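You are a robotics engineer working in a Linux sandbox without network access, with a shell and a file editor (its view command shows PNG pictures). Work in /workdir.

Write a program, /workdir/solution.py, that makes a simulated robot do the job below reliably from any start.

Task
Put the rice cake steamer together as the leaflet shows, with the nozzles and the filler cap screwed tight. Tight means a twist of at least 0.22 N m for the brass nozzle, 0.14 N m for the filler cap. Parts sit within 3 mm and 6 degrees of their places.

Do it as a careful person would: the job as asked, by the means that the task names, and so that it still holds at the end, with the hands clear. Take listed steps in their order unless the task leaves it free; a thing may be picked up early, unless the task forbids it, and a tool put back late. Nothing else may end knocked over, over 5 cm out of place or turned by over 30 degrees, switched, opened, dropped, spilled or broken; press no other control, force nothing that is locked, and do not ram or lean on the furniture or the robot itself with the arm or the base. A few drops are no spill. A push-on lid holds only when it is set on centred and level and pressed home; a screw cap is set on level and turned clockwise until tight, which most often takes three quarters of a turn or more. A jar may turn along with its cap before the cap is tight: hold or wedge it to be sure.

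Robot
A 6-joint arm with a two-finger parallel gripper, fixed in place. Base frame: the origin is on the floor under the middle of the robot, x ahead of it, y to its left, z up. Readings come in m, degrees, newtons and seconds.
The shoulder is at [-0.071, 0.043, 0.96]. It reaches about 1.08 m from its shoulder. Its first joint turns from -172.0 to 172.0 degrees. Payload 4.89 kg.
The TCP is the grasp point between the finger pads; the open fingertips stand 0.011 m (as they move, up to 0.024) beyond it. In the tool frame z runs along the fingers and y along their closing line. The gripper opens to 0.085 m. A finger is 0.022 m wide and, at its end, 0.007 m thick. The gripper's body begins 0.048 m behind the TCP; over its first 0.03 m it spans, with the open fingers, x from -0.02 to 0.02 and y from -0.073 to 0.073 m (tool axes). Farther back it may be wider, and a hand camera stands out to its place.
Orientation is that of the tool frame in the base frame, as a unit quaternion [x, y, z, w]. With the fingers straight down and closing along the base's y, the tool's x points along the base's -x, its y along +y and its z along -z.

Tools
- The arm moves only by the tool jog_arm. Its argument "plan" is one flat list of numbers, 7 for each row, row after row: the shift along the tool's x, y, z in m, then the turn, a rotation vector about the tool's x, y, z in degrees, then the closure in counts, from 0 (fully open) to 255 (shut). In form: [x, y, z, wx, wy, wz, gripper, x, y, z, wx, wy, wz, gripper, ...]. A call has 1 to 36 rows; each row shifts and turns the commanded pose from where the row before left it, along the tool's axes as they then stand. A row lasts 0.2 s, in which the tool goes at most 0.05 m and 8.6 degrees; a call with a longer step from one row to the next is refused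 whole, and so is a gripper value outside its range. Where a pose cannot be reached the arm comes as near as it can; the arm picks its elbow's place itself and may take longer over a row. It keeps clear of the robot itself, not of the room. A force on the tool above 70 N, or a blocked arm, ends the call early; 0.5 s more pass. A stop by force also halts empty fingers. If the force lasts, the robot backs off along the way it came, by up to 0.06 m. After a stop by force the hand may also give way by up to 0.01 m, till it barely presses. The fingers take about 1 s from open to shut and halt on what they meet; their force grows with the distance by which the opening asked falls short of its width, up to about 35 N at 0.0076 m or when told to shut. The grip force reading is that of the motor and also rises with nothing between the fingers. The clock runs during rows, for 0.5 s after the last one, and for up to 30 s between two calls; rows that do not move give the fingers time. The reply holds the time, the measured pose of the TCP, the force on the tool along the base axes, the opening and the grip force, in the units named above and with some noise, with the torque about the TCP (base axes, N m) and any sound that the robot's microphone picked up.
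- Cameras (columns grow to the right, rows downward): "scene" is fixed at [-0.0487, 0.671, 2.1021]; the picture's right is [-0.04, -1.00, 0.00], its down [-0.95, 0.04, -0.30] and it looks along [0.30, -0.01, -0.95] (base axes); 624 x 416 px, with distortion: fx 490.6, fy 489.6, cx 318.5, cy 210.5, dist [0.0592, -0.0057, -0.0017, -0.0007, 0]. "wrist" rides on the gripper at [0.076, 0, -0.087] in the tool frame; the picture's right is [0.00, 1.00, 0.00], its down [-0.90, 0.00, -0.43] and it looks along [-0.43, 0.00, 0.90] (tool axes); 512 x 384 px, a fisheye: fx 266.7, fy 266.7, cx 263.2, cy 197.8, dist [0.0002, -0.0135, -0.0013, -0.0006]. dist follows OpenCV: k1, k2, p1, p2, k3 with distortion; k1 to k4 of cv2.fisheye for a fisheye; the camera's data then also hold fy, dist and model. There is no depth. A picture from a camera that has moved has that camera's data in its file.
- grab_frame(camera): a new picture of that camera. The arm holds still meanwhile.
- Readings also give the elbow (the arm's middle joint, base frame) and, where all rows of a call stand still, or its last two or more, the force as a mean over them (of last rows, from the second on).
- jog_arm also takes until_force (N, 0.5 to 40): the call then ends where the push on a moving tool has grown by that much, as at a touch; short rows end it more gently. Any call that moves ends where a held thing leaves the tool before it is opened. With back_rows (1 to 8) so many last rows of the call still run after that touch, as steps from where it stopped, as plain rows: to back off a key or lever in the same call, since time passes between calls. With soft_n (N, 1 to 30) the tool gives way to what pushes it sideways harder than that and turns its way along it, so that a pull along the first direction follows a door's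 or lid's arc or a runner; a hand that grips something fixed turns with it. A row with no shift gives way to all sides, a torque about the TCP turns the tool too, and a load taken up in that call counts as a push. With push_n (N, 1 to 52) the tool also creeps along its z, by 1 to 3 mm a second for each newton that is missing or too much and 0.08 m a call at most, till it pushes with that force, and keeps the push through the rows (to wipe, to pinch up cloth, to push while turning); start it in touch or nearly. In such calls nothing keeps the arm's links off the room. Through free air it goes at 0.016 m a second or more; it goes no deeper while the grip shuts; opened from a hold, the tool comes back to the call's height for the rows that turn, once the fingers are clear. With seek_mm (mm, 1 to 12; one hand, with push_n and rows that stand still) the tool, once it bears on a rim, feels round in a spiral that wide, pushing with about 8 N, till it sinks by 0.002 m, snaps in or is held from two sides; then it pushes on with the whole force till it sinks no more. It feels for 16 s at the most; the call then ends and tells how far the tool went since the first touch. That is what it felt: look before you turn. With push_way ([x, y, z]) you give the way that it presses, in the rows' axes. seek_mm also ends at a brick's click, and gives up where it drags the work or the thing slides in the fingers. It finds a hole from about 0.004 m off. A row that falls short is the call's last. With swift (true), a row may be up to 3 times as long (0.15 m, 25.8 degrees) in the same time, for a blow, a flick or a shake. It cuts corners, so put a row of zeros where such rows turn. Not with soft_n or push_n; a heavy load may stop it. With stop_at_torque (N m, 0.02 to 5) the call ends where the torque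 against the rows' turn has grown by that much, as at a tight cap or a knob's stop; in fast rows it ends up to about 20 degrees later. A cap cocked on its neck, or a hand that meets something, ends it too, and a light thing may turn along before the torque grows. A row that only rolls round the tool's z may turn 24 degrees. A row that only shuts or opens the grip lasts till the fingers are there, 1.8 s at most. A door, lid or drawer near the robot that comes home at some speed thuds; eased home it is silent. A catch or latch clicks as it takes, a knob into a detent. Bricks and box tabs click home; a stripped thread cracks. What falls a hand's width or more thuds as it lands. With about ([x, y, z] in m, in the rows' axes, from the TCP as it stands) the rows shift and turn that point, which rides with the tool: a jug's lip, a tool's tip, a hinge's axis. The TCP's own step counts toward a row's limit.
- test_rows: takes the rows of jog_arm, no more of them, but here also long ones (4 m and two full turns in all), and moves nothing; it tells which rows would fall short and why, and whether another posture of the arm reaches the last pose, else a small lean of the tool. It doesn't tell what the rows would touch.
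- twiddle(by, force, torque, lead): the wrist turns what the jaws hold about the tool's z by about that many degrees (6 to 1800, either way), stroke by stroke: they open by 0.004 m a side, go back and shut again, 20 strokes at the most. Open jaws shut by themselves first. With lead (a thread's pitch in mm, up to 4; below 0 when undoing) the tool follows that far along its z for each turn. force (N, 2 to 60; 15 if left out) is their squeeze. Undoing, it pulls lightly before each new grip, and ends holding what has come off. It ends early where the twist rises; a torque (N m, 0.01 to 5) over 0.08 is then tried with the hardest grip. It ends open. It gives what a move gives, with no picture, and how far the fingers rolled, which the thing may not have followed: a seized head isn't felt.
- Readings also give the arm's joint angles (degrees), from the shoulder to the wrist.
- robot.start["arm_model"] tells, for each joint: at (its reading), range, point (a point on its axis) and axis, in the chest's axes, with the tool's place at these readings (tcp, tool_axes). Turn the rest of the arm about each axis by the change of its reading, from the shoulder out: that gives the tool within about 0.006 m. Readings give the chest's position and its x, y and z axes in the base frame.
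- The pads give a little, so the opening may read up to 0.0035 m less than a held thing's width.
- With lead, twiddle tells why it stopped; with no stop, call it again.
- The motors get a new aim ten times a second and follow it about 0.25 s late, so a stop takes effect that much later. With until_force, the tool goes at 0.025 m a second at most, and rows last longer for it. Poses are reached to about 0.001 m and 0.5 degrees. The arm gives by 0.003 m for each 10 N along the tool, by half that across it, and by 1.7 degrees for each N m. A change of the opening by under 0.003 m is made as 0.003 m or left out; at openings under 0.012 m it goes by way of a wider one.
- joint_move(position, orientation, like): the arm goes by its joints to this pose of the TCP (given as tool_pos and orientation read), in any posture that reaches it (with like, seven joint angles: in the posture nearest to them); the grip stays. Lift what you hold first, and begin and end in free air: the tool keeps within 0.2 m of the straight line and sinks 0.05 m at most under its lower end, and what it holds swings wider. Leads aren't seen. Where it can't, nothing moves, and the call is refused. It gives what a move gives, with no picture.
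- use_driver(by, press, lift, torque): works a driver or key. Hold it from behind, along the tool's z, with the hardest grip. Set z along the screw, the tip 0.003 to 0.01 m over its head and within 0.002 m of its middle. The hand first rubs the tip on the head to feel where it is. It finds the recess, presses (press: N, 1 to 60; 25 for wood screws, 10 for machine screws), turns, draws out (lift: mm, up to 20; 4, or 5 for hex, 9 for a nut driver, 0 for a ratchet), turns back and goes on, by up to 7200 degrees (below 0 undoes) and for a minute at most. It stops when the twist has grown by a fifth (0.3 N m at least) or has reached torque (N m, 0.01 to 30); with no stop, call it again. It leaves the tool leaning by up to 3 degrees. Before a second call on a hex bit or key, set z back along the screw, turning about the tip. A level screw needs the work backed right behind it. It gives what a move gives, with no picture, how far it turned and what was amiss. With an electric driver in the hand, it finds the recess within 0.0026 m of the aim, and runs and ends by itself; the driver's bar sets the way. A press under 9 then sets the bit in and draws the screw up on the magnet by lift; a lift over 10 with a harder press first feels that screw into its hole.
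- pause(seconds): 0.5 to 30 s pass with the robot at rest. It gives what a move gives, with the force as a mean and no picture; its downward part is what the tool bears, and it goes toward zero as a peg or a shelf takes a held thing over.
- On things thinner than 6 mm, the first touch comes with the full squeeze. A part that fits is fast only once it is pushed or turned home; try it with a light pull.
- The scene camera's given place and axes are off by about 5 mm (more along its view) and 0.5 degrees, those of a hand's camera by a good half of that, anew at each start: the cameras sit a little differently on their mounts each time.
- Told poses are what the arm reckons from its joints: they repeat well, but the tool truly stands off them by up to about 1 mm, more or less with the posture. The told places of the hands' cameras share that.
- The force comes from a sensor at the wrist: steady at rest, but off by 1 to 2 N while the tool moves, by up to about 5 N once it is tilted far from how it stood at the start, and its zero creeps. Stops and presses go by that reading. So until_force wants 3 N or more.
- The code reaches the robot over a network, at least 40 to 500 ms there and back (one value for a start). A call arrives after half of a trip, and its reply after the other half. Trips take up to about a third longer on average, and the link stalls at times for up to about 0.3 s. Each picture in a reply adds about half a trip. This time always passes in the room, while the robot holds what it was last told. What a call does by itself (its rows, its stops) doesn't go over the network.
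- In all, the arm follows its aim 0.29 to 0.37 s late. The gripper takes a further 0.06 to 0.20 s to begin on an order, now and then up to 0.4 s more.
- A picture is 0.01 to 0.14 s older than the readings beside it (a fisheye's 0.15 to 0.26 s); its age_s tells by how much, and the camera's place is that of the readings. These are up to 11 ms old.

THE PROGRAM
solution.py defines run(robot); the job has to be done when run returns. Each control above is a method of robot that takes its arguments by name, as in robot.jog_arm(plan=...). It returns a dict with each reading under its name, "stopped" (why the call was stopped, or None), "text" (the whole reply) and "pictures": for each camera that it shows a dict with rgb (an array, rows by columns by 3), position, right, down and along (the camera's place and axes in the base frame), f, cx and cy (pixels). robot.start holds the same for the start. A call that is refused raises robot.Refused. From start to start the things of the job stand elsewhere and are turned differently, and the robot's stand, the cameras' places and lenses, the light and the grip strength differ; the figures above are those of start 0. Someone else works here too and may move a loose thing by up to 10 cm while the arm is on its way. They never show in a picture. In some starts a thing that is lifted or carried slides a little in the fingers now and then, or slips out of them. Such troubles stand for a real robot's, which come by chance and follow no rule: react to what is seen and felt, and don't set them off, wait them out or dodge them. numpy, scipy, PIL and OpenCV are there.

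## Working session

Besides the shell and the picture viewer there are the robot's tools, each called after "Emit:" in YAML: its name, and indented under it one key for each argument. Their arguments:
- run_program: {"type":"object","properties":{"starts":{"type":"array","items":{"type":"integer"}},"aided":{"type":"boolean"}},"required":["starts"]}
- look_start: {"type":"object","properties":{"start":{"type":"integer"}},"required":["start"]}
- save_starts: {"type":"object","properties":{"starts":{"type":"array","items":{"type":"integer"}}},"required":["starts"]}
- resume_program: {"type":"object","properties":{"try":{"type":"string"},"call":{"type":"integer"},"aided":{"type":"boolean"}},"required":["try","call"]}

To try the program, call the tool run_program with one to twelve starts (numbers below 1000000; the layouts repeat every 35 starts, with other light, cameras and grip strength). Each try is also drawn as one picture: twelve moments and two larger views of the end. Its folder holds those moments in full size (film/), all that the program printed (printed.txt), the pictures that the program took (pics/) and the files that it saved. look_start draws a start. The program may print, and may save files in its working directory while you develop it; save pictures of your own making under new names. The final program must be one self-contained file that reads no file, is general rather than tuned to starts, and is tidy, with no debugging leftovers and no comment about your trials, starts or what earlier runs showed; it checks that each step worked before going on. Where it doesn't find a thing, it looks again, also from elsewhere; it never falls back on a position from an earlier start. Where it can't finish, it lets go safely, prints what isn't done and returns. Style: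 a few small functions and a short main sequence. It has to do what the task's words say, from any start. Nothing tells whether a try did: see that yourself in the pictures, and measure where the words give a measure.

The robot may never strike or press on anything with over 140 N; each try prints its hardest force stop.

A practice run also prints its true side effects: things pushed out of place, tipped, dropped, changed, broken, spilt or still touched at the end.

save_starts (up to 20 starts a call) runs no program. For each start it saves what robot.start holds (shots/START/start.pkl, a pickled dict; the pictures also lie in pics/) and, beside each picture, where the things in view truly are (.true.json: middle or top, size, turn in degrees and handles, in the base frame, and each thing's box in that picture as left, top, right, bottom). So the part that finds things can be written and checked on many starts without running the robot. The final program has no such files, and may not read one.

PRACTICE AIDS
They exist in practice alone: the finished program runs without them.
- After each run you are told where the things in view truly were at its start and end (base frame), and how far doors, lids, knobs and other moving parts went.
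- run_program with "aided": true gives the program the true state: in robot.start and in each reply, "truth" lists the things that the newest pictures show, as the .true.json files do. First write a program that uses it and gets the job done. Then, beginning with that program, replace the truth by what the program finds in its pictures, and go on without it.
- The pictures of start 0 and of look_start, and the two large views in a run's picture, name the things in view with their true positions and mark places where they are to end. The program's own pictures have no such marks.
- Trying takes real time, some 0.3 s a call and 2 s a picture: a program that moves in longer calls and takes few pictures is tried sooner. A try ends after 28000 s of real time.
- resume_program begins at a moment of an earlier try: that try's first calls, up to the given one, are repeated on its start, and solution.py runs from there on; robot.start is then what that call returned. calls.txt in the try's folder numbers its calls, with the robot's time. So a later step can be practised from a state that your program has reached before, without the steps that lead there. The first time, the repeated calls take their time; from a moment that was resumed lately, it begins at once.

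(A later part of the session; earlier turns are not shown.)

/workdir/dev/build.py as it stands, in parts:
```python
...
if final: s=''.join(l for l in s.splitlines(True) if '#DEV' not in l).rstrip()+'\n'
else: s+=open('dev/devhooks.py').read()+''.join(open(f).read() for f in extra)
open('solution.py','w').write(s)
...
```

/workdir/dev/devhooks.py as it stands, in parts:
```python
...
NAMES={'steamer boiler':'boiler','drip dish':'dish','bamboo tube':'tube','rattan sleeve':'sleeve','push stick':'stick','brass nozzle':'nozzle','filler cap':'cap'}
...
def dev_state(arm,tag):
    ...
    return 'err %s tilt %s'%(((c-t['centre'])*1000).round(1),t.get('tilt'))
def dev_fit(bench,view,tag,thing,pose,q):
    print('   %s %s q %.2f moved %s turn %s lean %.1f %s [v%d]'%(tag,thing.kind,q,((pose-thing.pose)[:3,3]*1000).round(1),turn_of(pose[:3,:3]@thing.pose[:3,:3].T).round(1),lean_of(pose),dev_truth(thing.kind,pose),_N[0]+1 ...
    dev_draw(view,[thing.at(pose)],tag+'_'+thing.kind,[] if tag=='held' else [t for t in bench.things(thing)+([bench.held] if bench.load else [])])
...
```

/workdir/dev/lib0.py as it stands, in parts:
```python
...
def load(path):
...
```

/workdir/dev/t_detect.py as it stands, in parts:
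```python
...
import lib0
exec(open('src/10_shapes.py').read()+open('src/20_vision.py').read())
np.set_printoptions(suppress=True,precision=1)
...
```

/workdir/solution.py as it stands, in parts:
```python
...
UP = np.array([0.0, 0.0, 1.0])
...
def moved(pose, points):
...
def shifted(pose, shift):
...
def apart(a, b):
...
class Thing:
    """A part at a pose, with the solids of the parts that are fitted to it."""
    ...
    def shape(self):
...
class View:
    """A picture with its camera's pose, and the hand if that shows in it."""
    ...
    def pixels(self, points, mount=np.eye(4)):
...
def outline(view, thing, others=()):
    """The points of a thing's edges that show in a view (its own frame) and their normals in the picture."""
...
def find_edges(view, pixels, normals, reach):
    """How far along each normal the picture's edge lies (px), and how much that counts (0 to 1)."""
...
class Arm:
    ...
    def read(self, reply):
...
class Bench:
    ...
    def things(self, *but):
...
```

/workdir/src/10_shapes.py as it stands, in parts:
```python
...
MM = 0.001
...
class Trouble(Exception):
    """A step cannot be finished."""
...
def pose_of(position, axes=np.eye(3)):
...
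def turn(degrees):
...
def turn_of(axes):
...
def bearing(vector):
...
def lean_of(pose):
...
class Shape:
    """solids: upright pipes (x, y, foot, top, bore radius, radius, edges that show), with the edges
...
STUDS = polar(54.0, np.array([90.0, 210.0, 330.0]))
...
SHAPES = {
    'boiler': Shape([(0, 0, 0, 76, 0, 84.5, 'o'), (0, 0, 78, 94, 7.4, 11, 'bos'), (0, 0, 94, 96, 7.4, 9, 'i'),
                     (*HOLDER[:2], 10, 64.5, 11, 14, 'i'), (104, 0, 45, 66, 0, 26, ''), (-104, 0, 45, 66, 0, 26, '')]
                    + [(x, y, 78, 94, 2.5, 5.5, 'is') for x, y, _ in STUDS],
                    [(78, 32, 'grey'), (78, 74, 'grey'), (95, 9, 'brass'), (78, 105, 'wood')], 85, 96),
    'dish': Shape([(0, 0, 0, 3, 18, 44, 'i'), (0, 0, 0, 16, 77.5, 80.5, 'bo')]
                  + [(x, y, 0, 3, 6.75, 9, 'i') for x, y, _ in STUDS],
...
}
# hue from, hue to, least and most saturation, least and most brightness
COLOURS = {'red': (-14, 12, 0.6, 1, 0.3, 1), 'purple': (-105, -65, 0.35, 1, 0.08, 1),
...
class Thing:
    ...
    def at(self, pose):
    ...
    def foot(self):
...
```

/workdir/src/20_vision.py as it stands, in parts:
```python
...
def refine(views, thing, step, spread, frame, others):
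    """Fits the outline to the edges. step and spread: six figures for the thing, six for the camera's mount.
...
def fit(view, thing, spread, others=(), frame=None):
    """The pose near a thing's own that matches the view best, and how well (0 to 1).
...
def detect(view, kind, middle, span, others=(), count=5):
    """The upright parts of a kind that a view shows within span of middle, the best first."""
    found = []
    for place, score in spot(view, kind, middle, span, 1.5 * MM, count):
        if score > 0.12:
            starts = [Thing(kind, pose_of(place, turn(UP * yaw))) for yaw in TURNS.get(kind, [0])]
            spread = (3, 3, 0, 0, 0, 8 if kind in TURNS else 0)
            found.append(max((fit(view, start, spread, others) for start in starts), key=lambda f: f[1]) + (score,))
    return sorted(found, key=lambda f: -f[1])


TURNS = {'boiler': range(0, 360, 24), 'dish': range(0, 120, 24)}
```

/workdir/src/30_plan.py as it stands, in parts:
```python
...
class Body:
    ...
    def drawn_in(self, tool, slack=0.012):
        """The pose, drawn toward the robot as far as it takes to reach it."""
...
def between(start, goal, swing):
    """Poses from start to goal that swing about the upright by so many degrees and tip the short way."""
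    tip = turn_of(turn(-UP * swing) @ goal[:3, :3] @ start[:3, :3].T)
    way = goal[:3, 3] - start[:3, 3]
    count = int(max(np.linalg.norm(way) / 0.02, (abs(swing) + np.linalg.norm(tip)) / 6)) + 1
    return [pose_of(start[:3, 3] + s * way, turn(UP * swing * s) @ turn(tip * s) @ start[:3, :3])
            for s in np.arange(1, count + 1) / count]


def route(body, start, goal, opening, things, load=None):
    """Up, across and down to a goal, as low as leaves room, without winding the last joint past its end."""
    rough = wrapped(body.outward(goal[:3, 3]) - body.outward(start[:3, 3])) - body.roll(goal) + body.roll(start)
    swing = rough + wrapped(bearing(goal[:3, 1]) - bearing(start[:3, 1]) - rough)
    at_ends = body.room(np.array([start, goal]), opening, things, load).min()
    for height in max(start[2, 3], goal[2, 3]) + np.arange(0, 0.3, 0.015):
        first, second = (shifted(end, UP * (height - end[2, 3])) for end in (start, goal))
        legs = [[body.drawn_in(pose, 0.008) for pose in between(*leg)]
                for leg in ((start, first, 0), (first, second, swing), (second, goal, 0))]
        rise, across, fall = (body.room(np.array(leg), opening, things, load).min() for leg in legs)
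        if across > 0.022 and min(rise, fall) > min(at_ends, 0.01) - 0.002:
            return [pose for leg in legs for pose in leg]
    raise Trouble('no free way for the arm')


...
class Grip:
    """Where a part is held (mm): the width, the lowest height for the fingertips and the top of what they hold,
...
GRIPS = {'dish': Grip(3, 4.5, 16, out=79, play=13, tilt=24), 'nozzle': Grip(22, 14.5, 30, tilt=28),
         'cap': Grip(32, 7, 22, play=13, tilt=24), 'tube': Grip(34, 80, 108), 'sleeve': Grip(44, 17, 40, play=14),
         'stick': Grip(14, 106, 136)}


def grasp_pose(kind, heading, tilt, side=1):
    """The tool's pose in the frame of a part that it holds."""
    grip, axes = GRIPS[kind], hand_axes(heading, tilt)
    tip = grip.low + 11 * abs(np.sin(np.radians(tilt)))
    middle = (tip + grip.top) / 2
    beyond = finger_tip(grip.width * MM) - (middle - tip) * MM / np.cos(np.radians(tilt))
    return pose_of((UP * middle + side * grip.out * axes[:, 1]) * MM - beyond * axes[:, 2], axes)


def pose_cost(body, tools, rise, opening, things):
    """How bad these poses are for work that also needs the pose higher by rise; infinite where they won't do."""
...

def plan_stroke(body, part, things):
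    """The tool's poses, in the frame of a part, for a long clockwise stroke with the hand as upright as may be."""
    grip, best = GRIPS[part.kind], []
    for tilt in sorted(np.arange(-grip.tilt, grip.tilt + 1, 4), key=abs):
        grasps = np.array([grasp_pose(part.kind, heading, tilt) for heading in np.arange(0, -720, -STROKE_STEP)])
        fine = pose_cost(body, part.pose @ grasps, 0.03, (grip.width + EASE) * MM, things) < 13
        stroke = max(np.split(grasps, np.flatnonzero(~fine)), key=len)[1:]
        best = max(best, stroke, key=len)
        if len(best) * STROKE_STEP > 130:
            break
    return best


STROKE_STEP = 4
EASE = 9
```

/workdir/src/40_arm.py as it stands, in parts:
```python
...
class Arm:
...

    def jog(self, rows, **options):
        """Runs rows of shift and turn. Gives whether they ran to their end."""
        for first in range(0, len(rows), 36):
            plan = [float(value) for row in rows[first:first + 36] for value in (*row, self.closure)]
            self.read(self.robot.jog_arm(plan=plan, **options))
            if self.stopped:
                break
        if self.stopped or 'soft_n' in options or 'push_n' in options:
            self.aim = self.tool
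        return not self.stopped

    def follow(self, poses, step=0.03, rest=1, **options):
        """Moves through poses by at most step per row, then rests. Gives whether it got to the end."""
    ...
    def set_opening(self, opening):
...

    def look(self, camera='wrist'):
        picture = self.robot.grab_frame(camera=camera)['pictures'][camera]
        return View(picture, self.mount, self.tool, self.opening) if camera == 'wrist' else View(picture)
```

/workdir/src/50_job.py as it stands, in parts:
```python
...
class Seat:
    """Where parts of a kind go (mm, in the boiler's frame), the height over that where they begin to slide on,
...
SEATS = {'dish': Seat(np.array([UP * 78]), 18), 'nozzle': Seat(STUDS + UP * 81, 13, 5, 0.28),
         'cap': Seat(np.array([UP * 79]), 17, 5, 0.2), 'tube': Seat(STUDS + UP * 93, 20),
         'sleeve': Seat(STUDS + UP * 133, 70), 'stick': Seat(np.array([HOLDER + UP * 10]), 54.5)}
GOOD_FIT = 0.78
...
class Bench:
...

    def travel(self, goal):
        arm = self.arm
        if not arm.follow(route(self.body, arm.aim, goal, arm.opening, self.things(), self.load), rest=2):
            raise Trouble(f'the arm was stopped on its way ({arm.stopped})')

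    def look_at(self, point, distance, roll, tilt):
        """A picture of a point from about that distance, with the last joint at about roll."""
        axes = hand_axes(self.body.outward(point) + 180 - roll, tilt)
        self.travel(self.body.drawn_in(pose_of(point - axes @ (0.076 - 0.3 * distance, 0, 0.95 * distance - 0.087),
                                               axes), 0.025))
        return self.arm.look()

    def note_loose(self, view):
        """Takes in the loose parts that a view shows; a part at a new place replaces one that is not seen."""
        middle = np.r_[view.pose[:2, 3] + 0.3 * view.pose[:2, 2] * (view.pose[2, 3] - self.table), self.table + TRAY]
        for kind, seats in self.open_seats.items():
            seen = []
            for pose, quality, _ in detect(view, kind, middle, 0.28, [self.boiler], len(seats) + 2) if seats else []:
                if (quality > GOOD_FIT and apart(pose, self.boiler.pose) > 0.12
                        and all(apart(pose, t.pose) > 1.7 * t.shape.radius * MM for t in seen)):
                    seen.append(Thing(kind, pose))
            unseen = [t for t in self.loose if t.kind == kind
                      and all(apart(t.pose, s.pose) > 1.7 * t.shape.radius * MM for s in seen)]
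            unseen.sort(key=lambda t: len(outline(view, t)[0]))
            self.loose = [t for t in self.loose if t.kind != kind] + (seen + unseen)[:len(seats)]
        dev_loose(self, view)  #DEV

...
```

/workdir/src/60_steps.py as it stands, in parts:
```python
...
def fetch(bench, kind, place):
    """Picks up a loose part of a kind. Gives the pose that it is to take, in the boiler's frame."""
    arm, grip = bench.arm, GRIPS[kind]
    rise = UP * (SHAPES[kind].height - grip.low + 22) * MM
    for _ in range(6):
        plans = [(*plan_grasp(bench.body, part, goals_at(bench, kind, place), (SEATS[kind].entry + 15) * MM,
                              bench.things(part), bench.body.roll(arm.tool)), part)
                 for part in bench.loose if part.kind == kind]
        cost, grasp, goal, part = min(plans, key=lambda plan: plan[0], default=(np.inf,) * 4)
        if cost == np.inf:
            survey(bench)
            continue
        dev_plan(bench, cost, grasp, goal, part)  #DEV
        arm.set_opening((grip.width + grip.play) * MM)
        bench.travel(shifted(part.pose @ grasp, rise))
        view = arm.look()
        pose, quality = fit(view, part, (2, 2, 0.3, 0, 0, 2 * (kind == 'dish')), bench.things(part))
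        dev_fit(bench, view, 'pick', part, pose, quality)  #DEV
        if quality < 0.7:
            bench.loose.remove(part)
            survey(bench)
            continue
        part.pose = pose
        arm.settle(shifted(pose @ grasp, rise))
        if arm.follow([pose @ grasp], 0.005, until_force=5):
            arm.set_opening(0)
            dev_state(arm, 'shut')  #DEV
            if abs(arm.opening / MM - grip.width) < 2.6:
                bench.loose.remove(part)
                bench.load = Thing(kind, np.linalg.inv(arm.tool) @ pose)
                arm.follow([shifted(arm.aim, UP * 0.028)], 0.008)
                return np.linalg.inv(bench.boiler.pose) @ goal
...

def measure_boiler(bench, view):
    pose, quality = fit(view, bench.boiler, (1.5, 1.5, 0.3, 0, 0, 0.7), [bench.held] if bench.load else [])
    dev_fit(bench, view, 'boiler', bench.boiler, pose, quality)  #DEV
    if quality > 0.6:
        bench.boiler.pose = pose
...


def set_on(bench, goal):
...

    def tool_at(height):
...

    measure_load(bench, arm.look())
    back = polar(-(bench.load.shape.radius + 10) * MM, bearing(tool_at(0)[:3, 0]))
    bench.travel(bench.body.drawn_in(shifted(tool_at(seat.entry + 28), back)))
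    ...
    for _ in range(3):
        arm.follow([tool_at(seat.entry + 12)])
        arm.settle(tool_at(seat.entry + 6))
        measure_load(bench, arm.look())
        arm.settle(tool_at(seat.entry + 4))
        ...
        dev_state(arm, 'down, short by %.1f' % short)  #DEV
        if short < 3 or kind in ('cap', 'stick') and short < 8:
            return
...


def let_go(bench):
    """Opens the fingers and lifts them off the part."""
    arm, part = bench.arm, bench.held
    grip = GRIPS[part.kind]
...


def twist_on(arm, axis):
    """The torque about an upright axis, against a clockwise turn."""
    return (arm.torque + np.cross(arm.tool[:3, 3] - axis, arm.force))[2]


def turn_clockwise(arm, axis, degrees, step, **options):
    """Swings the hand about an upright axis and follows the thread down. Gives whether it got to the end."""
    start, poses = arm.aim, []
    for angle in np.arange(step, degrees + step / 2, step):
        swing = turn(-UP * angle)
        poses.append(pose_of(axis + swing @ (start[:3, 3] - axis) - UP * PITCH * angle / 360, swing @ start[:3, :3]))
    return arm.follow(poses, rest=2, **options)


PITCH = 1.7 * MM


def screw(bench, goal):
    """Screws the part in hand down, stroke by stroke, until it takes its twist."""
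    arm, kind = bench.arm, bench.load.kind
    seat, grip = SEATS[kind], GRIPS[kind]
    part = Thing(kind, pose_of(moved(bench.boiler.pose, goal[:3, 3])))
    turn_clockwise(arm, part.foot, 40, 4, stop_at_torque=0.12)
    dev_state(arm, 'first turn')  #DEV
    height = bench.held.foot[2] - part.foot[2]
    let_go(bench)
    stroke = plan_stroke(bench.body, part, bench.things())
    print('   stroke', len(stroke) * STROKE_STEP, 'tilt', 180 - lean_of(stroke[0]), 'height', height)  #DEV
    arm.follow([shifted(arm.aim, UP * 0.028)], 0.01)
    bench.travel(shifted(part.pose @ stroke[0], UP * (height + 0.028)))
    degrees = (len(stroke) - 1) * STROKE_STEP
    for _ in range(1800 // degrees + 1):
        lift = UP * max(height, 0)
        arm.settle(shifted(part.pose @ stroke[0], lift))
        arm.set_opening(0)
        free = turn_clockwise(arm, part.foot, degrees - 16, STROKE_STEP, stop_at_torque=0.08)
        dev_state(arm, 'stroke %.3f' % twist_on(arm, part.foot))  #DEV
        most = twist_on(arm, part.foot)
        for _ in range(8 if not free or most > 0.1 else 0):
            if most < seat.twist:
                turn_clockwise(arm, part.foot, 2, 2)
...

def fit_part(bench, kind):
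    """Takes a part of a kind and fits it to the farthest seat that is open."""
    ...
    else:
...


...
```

View /workdir/dev/a.png

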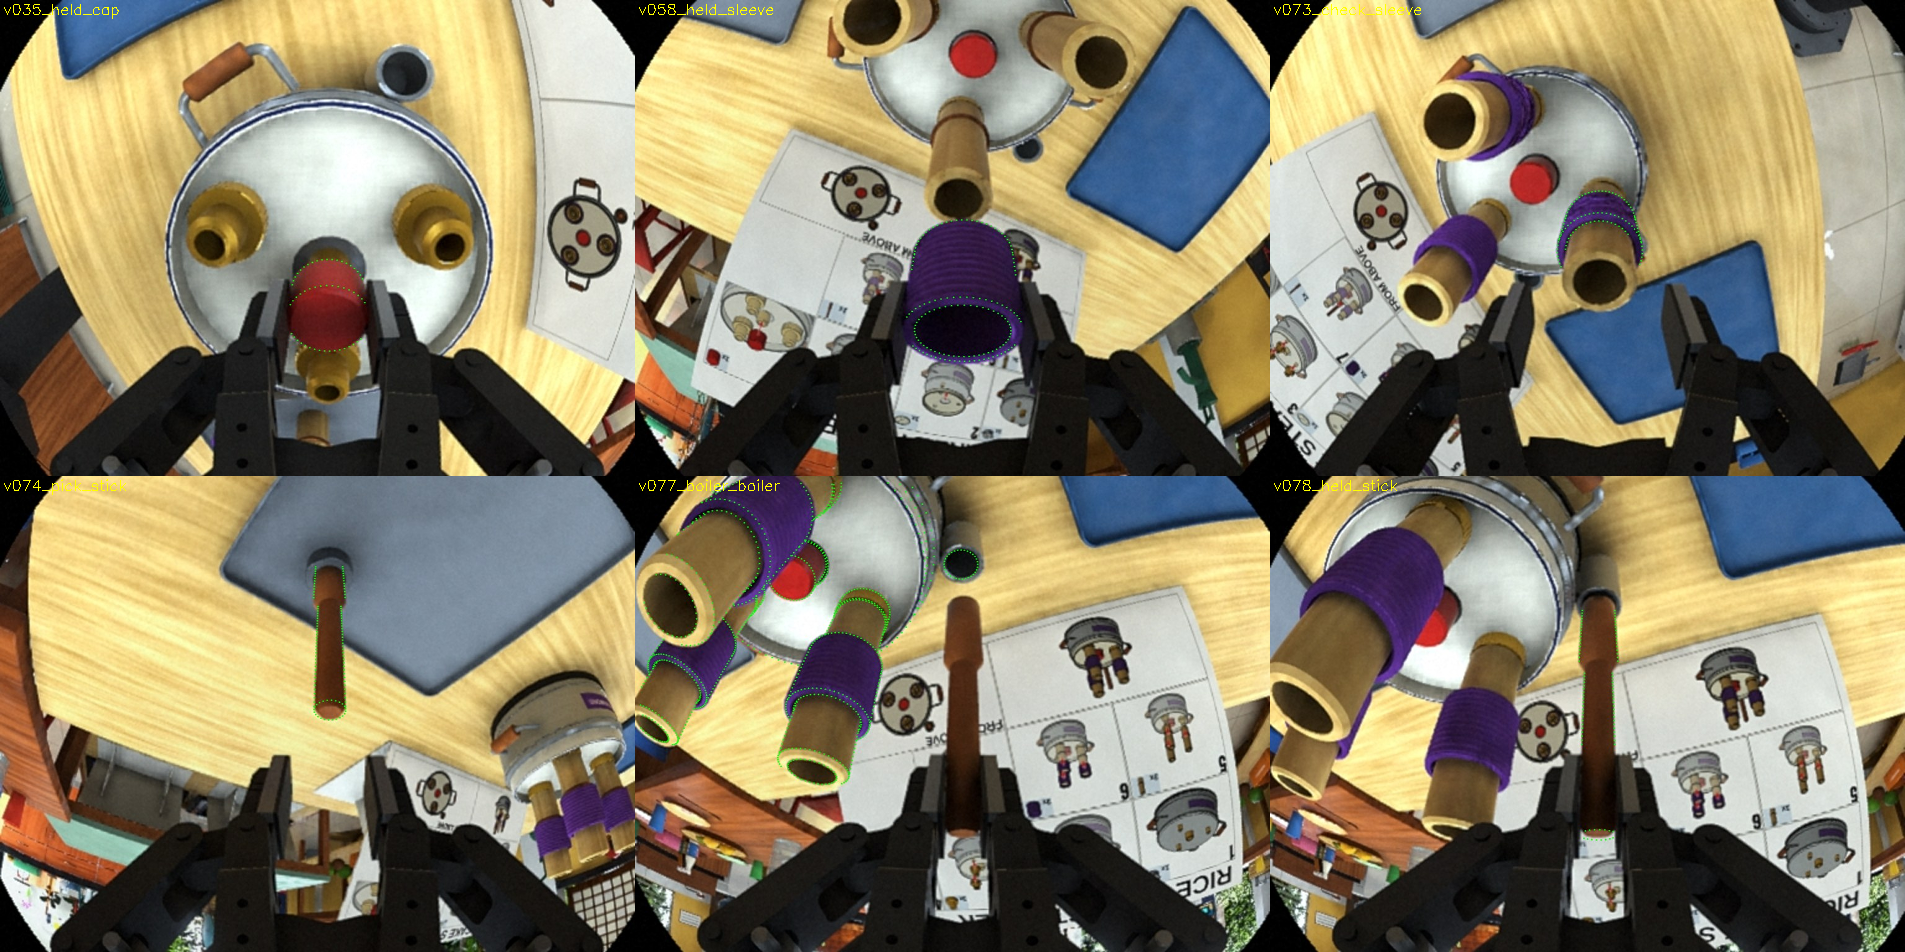

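```bash
cd /workdir; cat > dev/tv.py <<'EOF'
import sys,glob,pickle,time
exec(open('solution.py').read())
def loadv(f):
    d=pickle.load(open(f,'rb'))
    v=View(d['lens'],np.eye(4),d['tool'],d['opening']); v.pose=d['pose']
    return v,[Thing(*t) for t in d['things']],[Thing(*t) for t in d['others']],d.get('truth')
def crop(v,things,others=(),s=5,half=60,dots=True):
    c=v.pixels(moved(things[0].pose,UP*things[0].shape.height/2000)); x0,y0=int(c[0]-half),int(c[1]-half)
    M=np.array([[s,0,-(x0-.5)*s-.5],[0,s,-(y0-.5)*s-.5]],float)
    im=cv2.warpAffine((np.sqrt(np.asarray(v.lens['rgb'])[:,:,::-1]/255.)*255).astype(np.uint8),M,(2*half*s,2*half*s),flags=cv2.INTER_CUBIC)
    for t in things if dots else []:
        p,n=outline(v,t,others)
        if not len(p): continue
        px=v.pixels(moved(t.pose,p)); g,w=find_edges(v,px,n,1.5)
        for q,gg,ww in zip(px,g,w):
            col=(0,255,0) if abs(gg)<0.9 and ww>0.4 else (0,255,255) if abs(gg)<0.9 else (0,0,255)
            cv2.circle(im,tuple(int(a) for a in np.rint((M@np.r_[q,1])*16)),22,col,-1,cv2.LINE_AA,4)
    return im
def mont(ims,cols,out='dev/a.png'):
    h=max(i.shape[0] for i in ims);w=max(i.shape[1] for i in ims)
    ims=[cv2.copyMakeBorder(i,0,h-i.shape[0],0,w-i.shape[1],0) for i in ims]
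    while len(ims)%cols: ims.append(np.zeros_like(ims[0]))
    cv2.imwrite(out,np.vstack([np.hstack(ims[i:i+cols]) for i in range(0,len(ims),cols)]))
EOF
cat > dev/t1.py <<'EOF'
exec(open('dev/tv.py').read())
ims=[]
for n,s,h in ((56,4,55),(63,3,75),(62,4,55),(31,5,44),(35,5,44),(77,3,75)):
    v,T,O,tr=loadv(glob.glob('runs/011_start0/v%03d*.pkl'%n)[0])
    if n==77: 
        T=loadv(glob.glob('runs/011_start0/v076*.pkl')[0])[1]; O=[]
        T[0].pose=shifted(T[0].pose,0)
    ims.append(crop(v,T,[o for o in O if apart(o.pose,T[0].pose)>0.01],s,h))
mont(ims,3)
EOF
python3 dev/t1.py
```

```text
(no output)
```

View /workdir/dev/a.png

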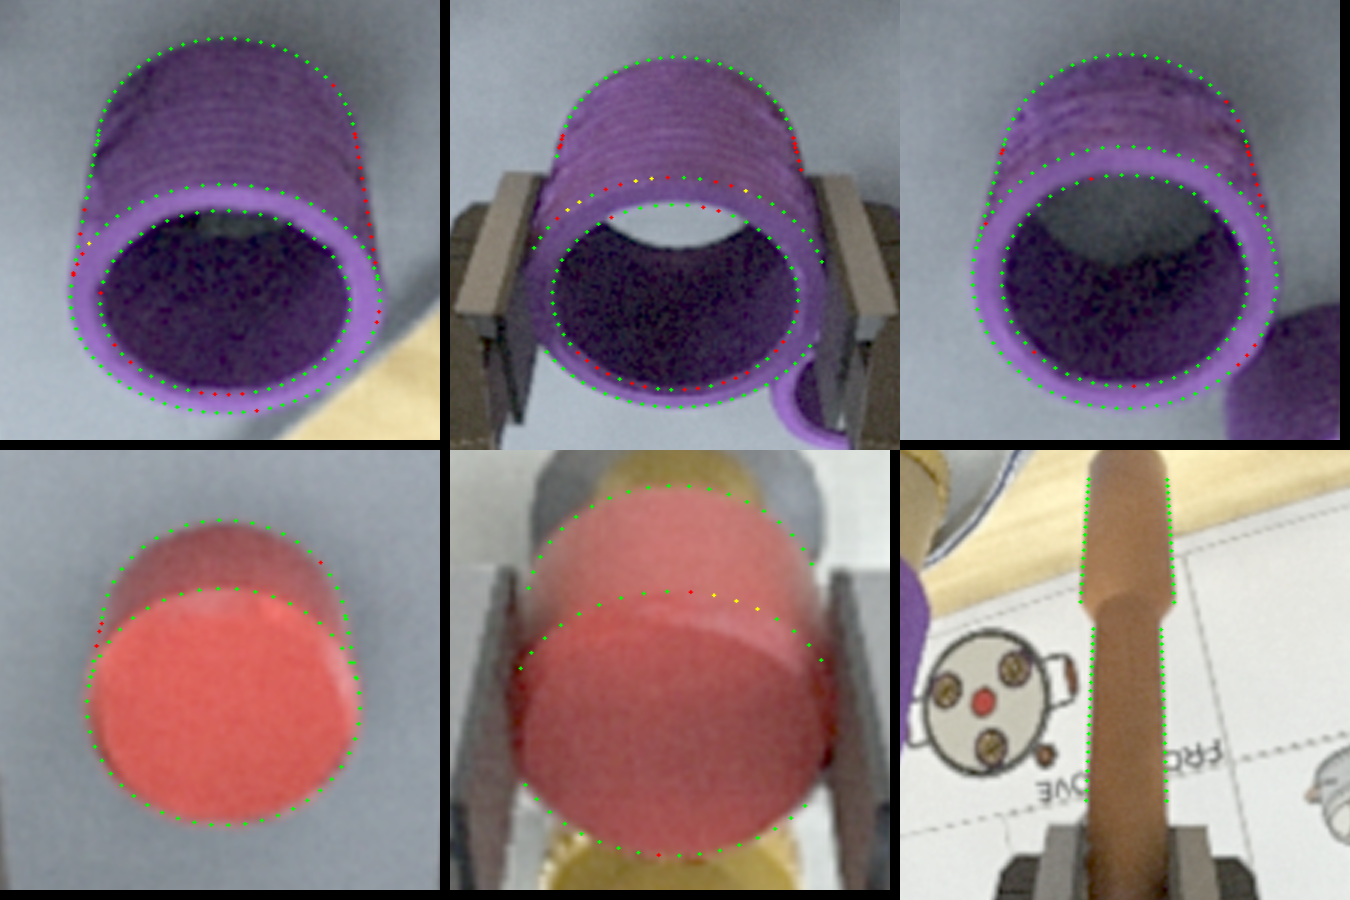

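```bash
cd /workdir; cat > dev/tune.py <<'EOF'
exec(open('dev/tv.py').read())
import copy
kind=sys.argv[1]
MODELS={
'sleeve':(lambda p:[(0,0,p[0],p[1],17.75,p[2],'bos'),(0,0,p[1]-1,p[3],p[4],21,'i')],[0,39.5,22,39.5,17.75]),
'cap':(lambda p:[(0,0,p[0],p[1],0,p[2],'bos')],[0,20.5,16]),
'nozzle':(lambda p:[(0,0,p[0],p[1],6,p[2],'bos'),(0,0,p[1],p[3],6,p[4],'os'),(0,0,p[3],p[5],p[6],9,'i')],[0,12,18,30,11,32,6.2]),
'tube':(lambda p:[(0,0,p[0],36,11.6,p[1],'bs'),(0,0,37,p[2],11.6,p[3],'o'),(0,0,40,p[4],11.6,p[1],'os'),(0,0,p[4],p[5],p[6],15,'i')],[0,17,39,20,108,110,11.6]),
'stick':(lambda p:[(0,0,p[0],p[1],0,p[2],'bs'),(0,0,p[1]+4,p[3],0,p[4],'os')],[0,50,10,137,7]),
'dish':(lambda p:[(0,0,0,p[0],p[1],44,'i'),(0,0,p[2],p[3],p[4],p[5],'bo')]+[(x,y,0,p[0],p[6],9,'i') for x,y,_ in STUDS],[3,18,0,16,77.5,80.5,6.75])}
make,p=MODELS[kind]; p=np.array(p,float)
D=[]
for f in sorted(sum((glob.glob('runs/%s/v*_%s.pkl'%(r,kind)) for r in sys.argv[2:]),[])):
    v,T,O,tr=loadv(f); t=T[0]
    c=[x for x in tr if NAMES.get(x['name'])==kind]
    if not c: continue
    c=min(c,key=lambda x:np.linalg.norm(t.foot[:2]-x['centre'][:2]))
    if c['tilt']>1: continue
    h=SHAPES[kind].height/2000
    mid=moved(t.pose,UP*h); t.pose=shifted(t.pose,UP*(c['centre'][2]-0.0005-mid[2]))
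    if 'pick' in f and kind=='stick': continue
    D.append((v,t,[o for o in O if apart(o.pose,t.pose)>0.01 or o.kind=='boiler'],'held' in f))
def score(p,update=False):
    SHAPES[kind].solids=make(p); out=[]
    for v,t,O,held in D:
        sp=np.array([2,2,0,.7*held,.7*held,0]+[0]*6)
        _,pose,q=refine([v],t,np.zeros(12),sp,pose_of(t.foot),O)
        pts,n=outline(v,t.at(pose),O); g,w=find_edges(v,v.pixels(moved(pose,pts)),n,1.5)
        out.append((np.mean(np.minimum(2*w,1)*np.exp(-g*g/0.5)),q))
        if update: t.pose=pose
    return np.mean(out,0)
best=score(p,True); print(len(D),p,best)
for step in (0.8,0.4,0.4,0.2,0.2):
    for i in range(len(p)):
        for d in (step,-step):
            q=p.copy(); q[i]+=d; s=score(q)
            if s[0]>best[0]+0.001: p,best=q,s; break
    best=score(p,True)
print(kind,p,best)
EOF
(for k in sleeve cap stick; do python3 dev/tune.py $k 011_start0; done) & (for k in nozzle tube dish; do python3 dev/tune.py $k 011_start0; done); wait
```

```text
15 [ 0.   39.5  22.   39.5  17.75] [0.5707 0.76  ]
sleeve [ 0.8  39.7  22.2  38.7  17.75] [0.7299 0.901 ]
5 [ 0.  20.5 16. ] [0.6766 0.8473]
cap [ 0.6 19.7 16. ] [0.8071 0.9469]
4 [  0.  50.  10. 137.   7.] [0.8124 0.9226]
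stick [ -0.2  50.4  10.2 137.2   7. ] [0.8485 0.9291]
15 [ 0.  12.  18.  30.  11.  32.   6.2] [0.6943 0.8982]
nozzle [ 0.4 12.6 17.8 29.6 11.  32.   6.2] [0.7449 0.9042]
15 [  0.   17.   39.   20.  108.  110.   11.6] [0.7491 0.9306]
tube [ -0.6  17.   38.8  19.8 108.4 110.2  11.6] [0.7755 0.9354]
5 [ 3.   18.    0.   16.   77.5  80.5   6.75] [0.8294 0.9559]
dish [ 3.   18.    0.6  15.8  77.5  80.5   6.75] [0.8457 0.9632]
```

```bash
cd /workdir; python3 - <<'EOF'
import sys; sys.path.insert(0,'dev'); from ed import *
p='src/10_shapes.py'
cut(p,"    'dish': Shape(","# hue from",'''    'dish': Shape([(0, 0, 0, 3, 18, 44, 'i'), (0, 0, 0.5, 15.8, 77.5, 80.5, 'bo')]
                  + [(x, y, 0, 3, 6.75, 9, 'i') for x, y, _ in STUDS],
                  [(3, 25, 'white'), (3, 42, 'white'), (3, 12, 'blue')], 80.5, 16),
    'nozzle': Shape([(0, 0, 0.4, 12.5, 6, 17.8, 'bos'), (0, 0, 12.5, 29.6, 6, 11, 'os'), (0, 0, 29.6, 32, 6.2, 9, 'i')],
                    [(12, 15, 'brass'), (31, 9, 'brass'), (32, 2, 'dark')], 18, 32),
    'cap': Shape([(0, 0, 0.6, 19.8, 0, 16, 'bos'), (0, 0, 19.8, 22, 0, 13, '')],
                 [(22, 4, 'red'), (22, 13, 'red')], 16, 22),
    'tube': Shape([(0, 0, 0, 36, 11.6, 17, 'bs'), (0, 0, 37, 38.8, 11.6, 19.8, 'o'), (0, 0, 40, 108.3, 11.6, 17, 'os'),
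                   (0, 0, 108.3, 110, 11.6, 15, 'i')],
                  [(110, 14, 'wood'), (110, 3, 'dark'), (110, 8, 'dark')], 20, 110),
    'sleeve': Shape([(0, 0, 0.8, 39.7, 17.75, 22.2, 'bos'), (0, 0, 1, 38.7, 17.75, 21, 'i')],
                    [(40, 20, 'purple')], 22, 40),
    'stick': Shape([(0, 0, 0, 50.3, 0, 10.1, 'bs'), (0, 0, 54, 137.2, 0, 7, 'os')],
                   [(136, 4, 'brown'), (105, 4, 'brown'), (75, 4, 'brown'), (40, 7, 'brown')], 10, 138),
}
STANDS = {'stick': ((0, 0, 0, 20, 10.5, 17, ''),)}
''')
sub('src/20_vision.py',"Thing(kind, pose_of(place, turn(UP * yaw))) for yaw in TURNS.get(kind, [0])]","Thing(kind, pose_of(place, turn(UP * yaw)), STANDS.get(kind, ()))\n                      for yaw in TURNS.get(kind, [0])]")
sub('src/50_job.py',"seen.append(Thing(kind, pose))","seen.append(Thing(kind, pose, STANDS.get(kind, ())))")
sub('src/50_job.py',"Seat(np.array([UP * 79]), 17, 5, 0.2)","Seat(np.array([UP * 82]), 14, 5, 0.2)")
sub('src/50_job.py',"HOLDER + UP * 10]), 54.5)","HOLDER + UP * 20]), 44.5)")
p='src/30_plan.py'
sub(p,"count = int(max(np.linalg.norm(way) / 0.02, (abs(swing) + np.linalg.norm(tip)) / 6)) + 1","count = 2 * int(max(np.linalg.norm(way) / 0.046, np.hypot(swing, np.linalg.norm(tip)) / 8.2)) + 2")
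sub(p,"return [pose for leg in legs for pose in leg]","return [pose for leg in legs for pose in leg[1::2]]")
cut(p,"def plan_stroke",None,'''def plan_stroke(body, part, things):
    """The grasp to begin a clockwise stroke with, and the stroke's length (degrees): long, yet upright if it can be."""
    grip, best = GRIPS[part.kind], []
    for tilt in sorted(np.arange(-grip.tilt, grip.tilt + 1, 4), key=abs):
        grasps = np.array([grasp_pose(part.kind, heading, tilt) for heading in np.arange(0, -720, -4)])
        fine = pose_cost(body, part.pose @ grasps, 0.03, (grip.width + EASE) * MM, things) < 13
        best = max(best, max(np.split(grasps, np.flatnonzero(~fine)), key=len)[1:], key=len)
        if 4 * len(best) > 130:
            break
    if len(best) < 10:
        raise Trouble(f'there is no room to turn the {part.kind}')
    return best[0], 4 * (len(best) - 1)


def helix(start, axis, degrees, drop=0.0):
    """Poses that swing clockwise about an upright axis and sink by drop on the way."""
    count = int(abs(degrees) / 23.5) + 1
    swings = [(s, turn(-UP * degrees * s)) for s in np.arange(1, count + 1) / count]
    return [pose_of(axis + swing @ (start[:3, 3] - axis) - UP * drop * s, swing @ start[:3, :3]) for s, swing in swings]
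''')
sub(p,"def grasp_pose","EASE = 9\n\n\ndef grasp_pose")
sub(p,"'stick': Grip(14, 106, 136)}\n\n\nEASE","'stick': Grip(14, 106, 136)}\nEASE")
p='src/40_arm.py'
cut(p,"    def jog(","    def look(",'''    def follow(self, path, step=0.048, rest=0, **options):
        """Goes through a path of poses and finger openings (m), by at most step per row, then rests some rows.
        Gives whether it got to the end."""
        rows = []
        for goal in path:
            if np.ndim(goal) == 0:
                self.closure = float(np.clip(255 * (1 - goal / 0.085), 0, 255))
                rows.append((0, 0, 0, 0, 0, 0, self.closure))
                continue
            shift, swing = goal[:3, 3] - self.aim[:3, 3], turn_of(self.aim[:3, :3].T @ goal[:3, :3]).round(6)
            most = 8.4 if swing[:2].any() or np.linalg.norm(shift) > MM else 23.8
            count = int(np.ceil(max(np.linalg.norm(shift) / step, np.linalg.norm(swing) / most) - 1e-6))
            rows += [(*shift @ self.aim[:3, :3] @ turn(swing * i / count) / count, *swing / count, self.closure)
                     for i in range(count)]
            self.aim = goal
        rows += [(0, 0, 0, 0, 0, 0, self.closure)] * rest
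        for first in range(0, len(rows), 36):
            self.read(self.robot.jog_arm(plan=np.ravel(rows[first:first + 36]).tolist(), **options))
            if self.stopped:
                self.aim = self.tool
                return False
        return True

    def settle(self, pose):
        """Goes straight to a pose nearby, in free air, and trims what the readings show to be left over."""
        self.follow([pose], 0.015, rest=1)
        for _ in range(2):
            shift, swing = pose[:3, 3] - self.tool[:3, 3], turn_of(pose[:3, :3] @ self.tool[:3, :3].T)
            shift, swing = shift * (np.abs(shift) > (0.6 * MM, 0.6 * MM, 1.2 * MM)), swing * (np.abs(swing) > 0.4)
            if not (shift.any() or swing.any()):
                break
            self.aim = pose_of(pose[:3, 3] - shift, turn(-swing) @ pose[:3, :3])
            self.follow([pose], rest=1)

''')
p='src/50_job.py'
cut(p,"    def travel(","    def look_at(",'''    def travel(self, goal, opening=None):
        """Takes the hand to a pose by a free way, and sets the fingers to an opening on arriving."""
        arm = self.arm
        path = route(self.body, arm.aim, goal, max(arm.opening, opening or 0), self.things(), self.load)
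        if not arm.follow(path + [opening] * (opening is not None), rest=1 if opening else 2):
            raise Trouble(f'the arm was stopped on its way ({arm.stopped})')

''')
p='src/60_steps.py'
sub(p,'''        arm.set_opening((grip.width + grip.play) * MM)
        bench.travel(shifted(part.pose @ grasp, rise))
''','''        bench.travel(shifted(part.pose @ grasp, rise), opening)
''')
sub(p,"    rise = UP * (SHAPES[kind].height - grip.low + 22) * MM\n","    rise, opening = UP * (SHAPES[kind].height - grip.low + 22) * MM, (grip.width + grip.play) * MM\n")
cut(p,"        arm.settle(shifted(pose @ grasp, rise))","def measure_boiler",'''        if arm.follow([shifted(pose @ grasp, rise - UP * 0.005), pose @ grasp], 0.005, until_force=5):
            arm.follow([0.0])
            dev_state(arm, 'shut')  #DEV
            if abs(arm.opening / MM - grip.width) < 2.6:
                bench.loose.remove(part)
                bench.load = Thing(kind, np.linalg.inv(arm.tool) @ pose)
                bench.load.pose[1, 3] = np.linalg.inv(grasp)[1, 3]
                arm.follow([shifted(arm.aim, UP * 0.028)], 0.01)
                return np.linalg.inv(bench.boiler.pose) @ goal
        arm.follow([opening, shifted(arm.aim, rise)], 0.01)
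    raise Trouble(f'no {kind} could be picked up')


def measure_load(bench, view):
    """Finds how the part sits in the fingers: as it was, unless the picture shows that it has slid."""
    arm = bench.arm
    spread = np.array((2, 0.7, 2, 2, 3, 2) if bench.load.kind == 'dish' else (2, 0.5, 2, 0.5, 3, 0))
    kept, slid = (fit(view, bench.held, spread * share, (), arm.tool @ pose_of((0, 0, 0.012))) for share in (0.2, 1))
    pose, quality = slid if slid[1] > kept[1] + 0.06 else kept
    dev_fit(bench, view, 'held', bench.held, pose, quality, '%.2f/%.2f' % (kept[1], slid[1]))  #DEV
    bench.load.pose = np.linalg.inv(arm.tool) @ pose
    return quality


''')
sub(p,"    measure_load(bench, arm.look())\n    back","    back")
sub(p,'''        arm.follow([tool_at(seat.entry + 12)])
        arm.settle(tool_at(seat.entry + 6))
        measure_load''','''        arm.follow([tool_at(seat.entry + 14), tool_at(seat.entry + 7)], 0.025, rest=2)
        measure_load''')
sub(p,"        if short < 3 or kind in ('cap', 'stick') and short < 8:","        if short < 4 or kind == 'cap':")
cut(p,"def let_go","def fit_part",'''def twist_on(arm, axis):
    """The torque about an upright axis, against a clockwise turn."""
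    return (arm.torque + np.cross(arm.tool[:3, 3] - axis, arm.force))[2]


def tighten(arm, axis, twist, degrees):
    """Grips a part that is screwed down and turns it on by small steps. Gives the greatest twist that it took."""
    idle, most = twist_on(arm, axis), 0.0
    arm.follow([0.0])
    for _ in range(degrees // 4):
        arm.follow(helix(arm.aim, axis, 4), rest=1)
        most = max(most, twist_on(arm, axis) - idle)
        dev_state(arm, 'nudge %.3f' % (twist_on(arm, axis) - idle))  #DEV
        if most > twist:
            break
    return most


PITCH = 1.7 * MM


def screw(bench, goal):
    """Screws the part in hand down, stroke by stroke, until it takes its twist."""
    arm, kind = bench.arm, bench.load.kind
    seat, eased = SEATS[kind], (GRIPS[kind].width + EASE) * MM
    part = Thing(kind, pose_of(moved(bench.boiler.pose, goal[:3, 3])))
    height = max(bench.held.foot[2] - part.foot[2], 0)
    arm.follow(helix(arm.aim, part.foot, 40, 1 * MM), stop_at_torque=0.15)
    dev_state(arm, 'first turn')  #DEV
    bench.load = None
    grasp, degrees = plan_stroke(bench.body, part, bench.things())
    print('   stroke', degrees, 'tilt', 180 - lean_of(grasp), 'height', height)  #DEV
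    arm.follow([eased, shifted(arm.aim, UP * 0.028)], 0.015)
    dev_peek(bench, part)  #DEV
    bench.travel(shifted(part.pose @ grasp, UP * (height + 0.028)))
    arm.settle(shifted(part.pose @ grasp, UP * height))
    for _ in range(1800 // degrees + 1):
        start, drop = shifted(part.pose @ grasp, UP * height), min(PITCH * degrees / 360, height)
        arm.follow([0.0])
        snug = not arm.follow(helix(start, part.foot, degrees, drop), stop_at_torque=0.15)
        done = (bearing(start[:3, 1]) - bearing(arm.aim[:3, 1]) + 10) % 360 - 10
        dev_state(arm, 'stroke %.0f %.3f' % (done, twist_on(arm, part.foot)))  #DEV
        dev_peek(bench, part)  #DEV
        height -= drop * done / degrees
        start = shifted(part.pose @ grasp, UP * height)
        arm.follow([eased, *helix(start, part.foot, done)[-2::-1], start], rest=1)
        if snug:
            most = tighten(arm, part.foot, seat.twist, min(degrees, 60))
            arm.follow([eased])
            if most > 0.87 * seat.twist:
                return
            arm.follow([start])
    raise Trouble(f'the {kind} does not get tight')


def check(bench, kind, goal):
    """Lifts the open hand off a part and sees that it sits in its place; it then counts as part of the boiler."""
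    arm = bench.arm
    part, bench.load = Thing(kind, bench.boiler.pose @ goal), None
    clear = SHAPES[kind].height - GRIPS[kind].low + 14 + 30 * (kind == 'sleeve')
    arm.follow([(GRIPS[kind].width + EASE) * MM, bench.body.drawn_in(shifted(arm.aim, UP * clear * MM), 0.003)],
               0.015, rest=2)
    view = arm.look()
    pose, quality = fit(view, part, (1.5, 1.5, 3, 0.5, 0.5, 0), [bench.boiler])
    dev_fit(bench, view, 'check', part, pose, quality)  #DEV
    x0, y0, z0 = goal[:3, 3] / MM
    bench.boiler.fitted += tuple((x + x0, y + y0, foot + z0, top + z0, *rest)
                                 for x, y, foot, top, *rest in part.solids)


''')
sub(p,'''    else:
        let_go(bench)
''','')
p='dev/devhooks.py'
sub(p,"def dev_fit(bench,view,tag,thing,pose,q):\n    print('   %s %s q %.2f moved","def dev_fit(bench,view,tag,thing,pose,q,note=''):\n    print('   '+note,'%s %s q %.2f moved")
open(p,'a').write('''
PEEK=[False]
def dev_peek(bench,part):
    if PEEK[0]:
        bench.arm.look()
        print('      truth',[(t['centre'],t['yaw'],t['tilt']) for t in _TR[0] or [] if NAMES.get(t['name']) in (part.kind,'boiler') and np.hypot(*(part.foot-t['centre'])[:2])<0.06])
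''')
EOF
cat > dev/x4.py <<'EOF'
def assemble(bench):
    PEEK[0]=True
    fit_part(bench,'cap')
    fit_part(bench,'stick')
EOF
python3 dev/build.py dev/x4.py; python3 -m pyflakes solution.py 2>&1 | head
```

```text
python3.13: No module named pyflakes
```

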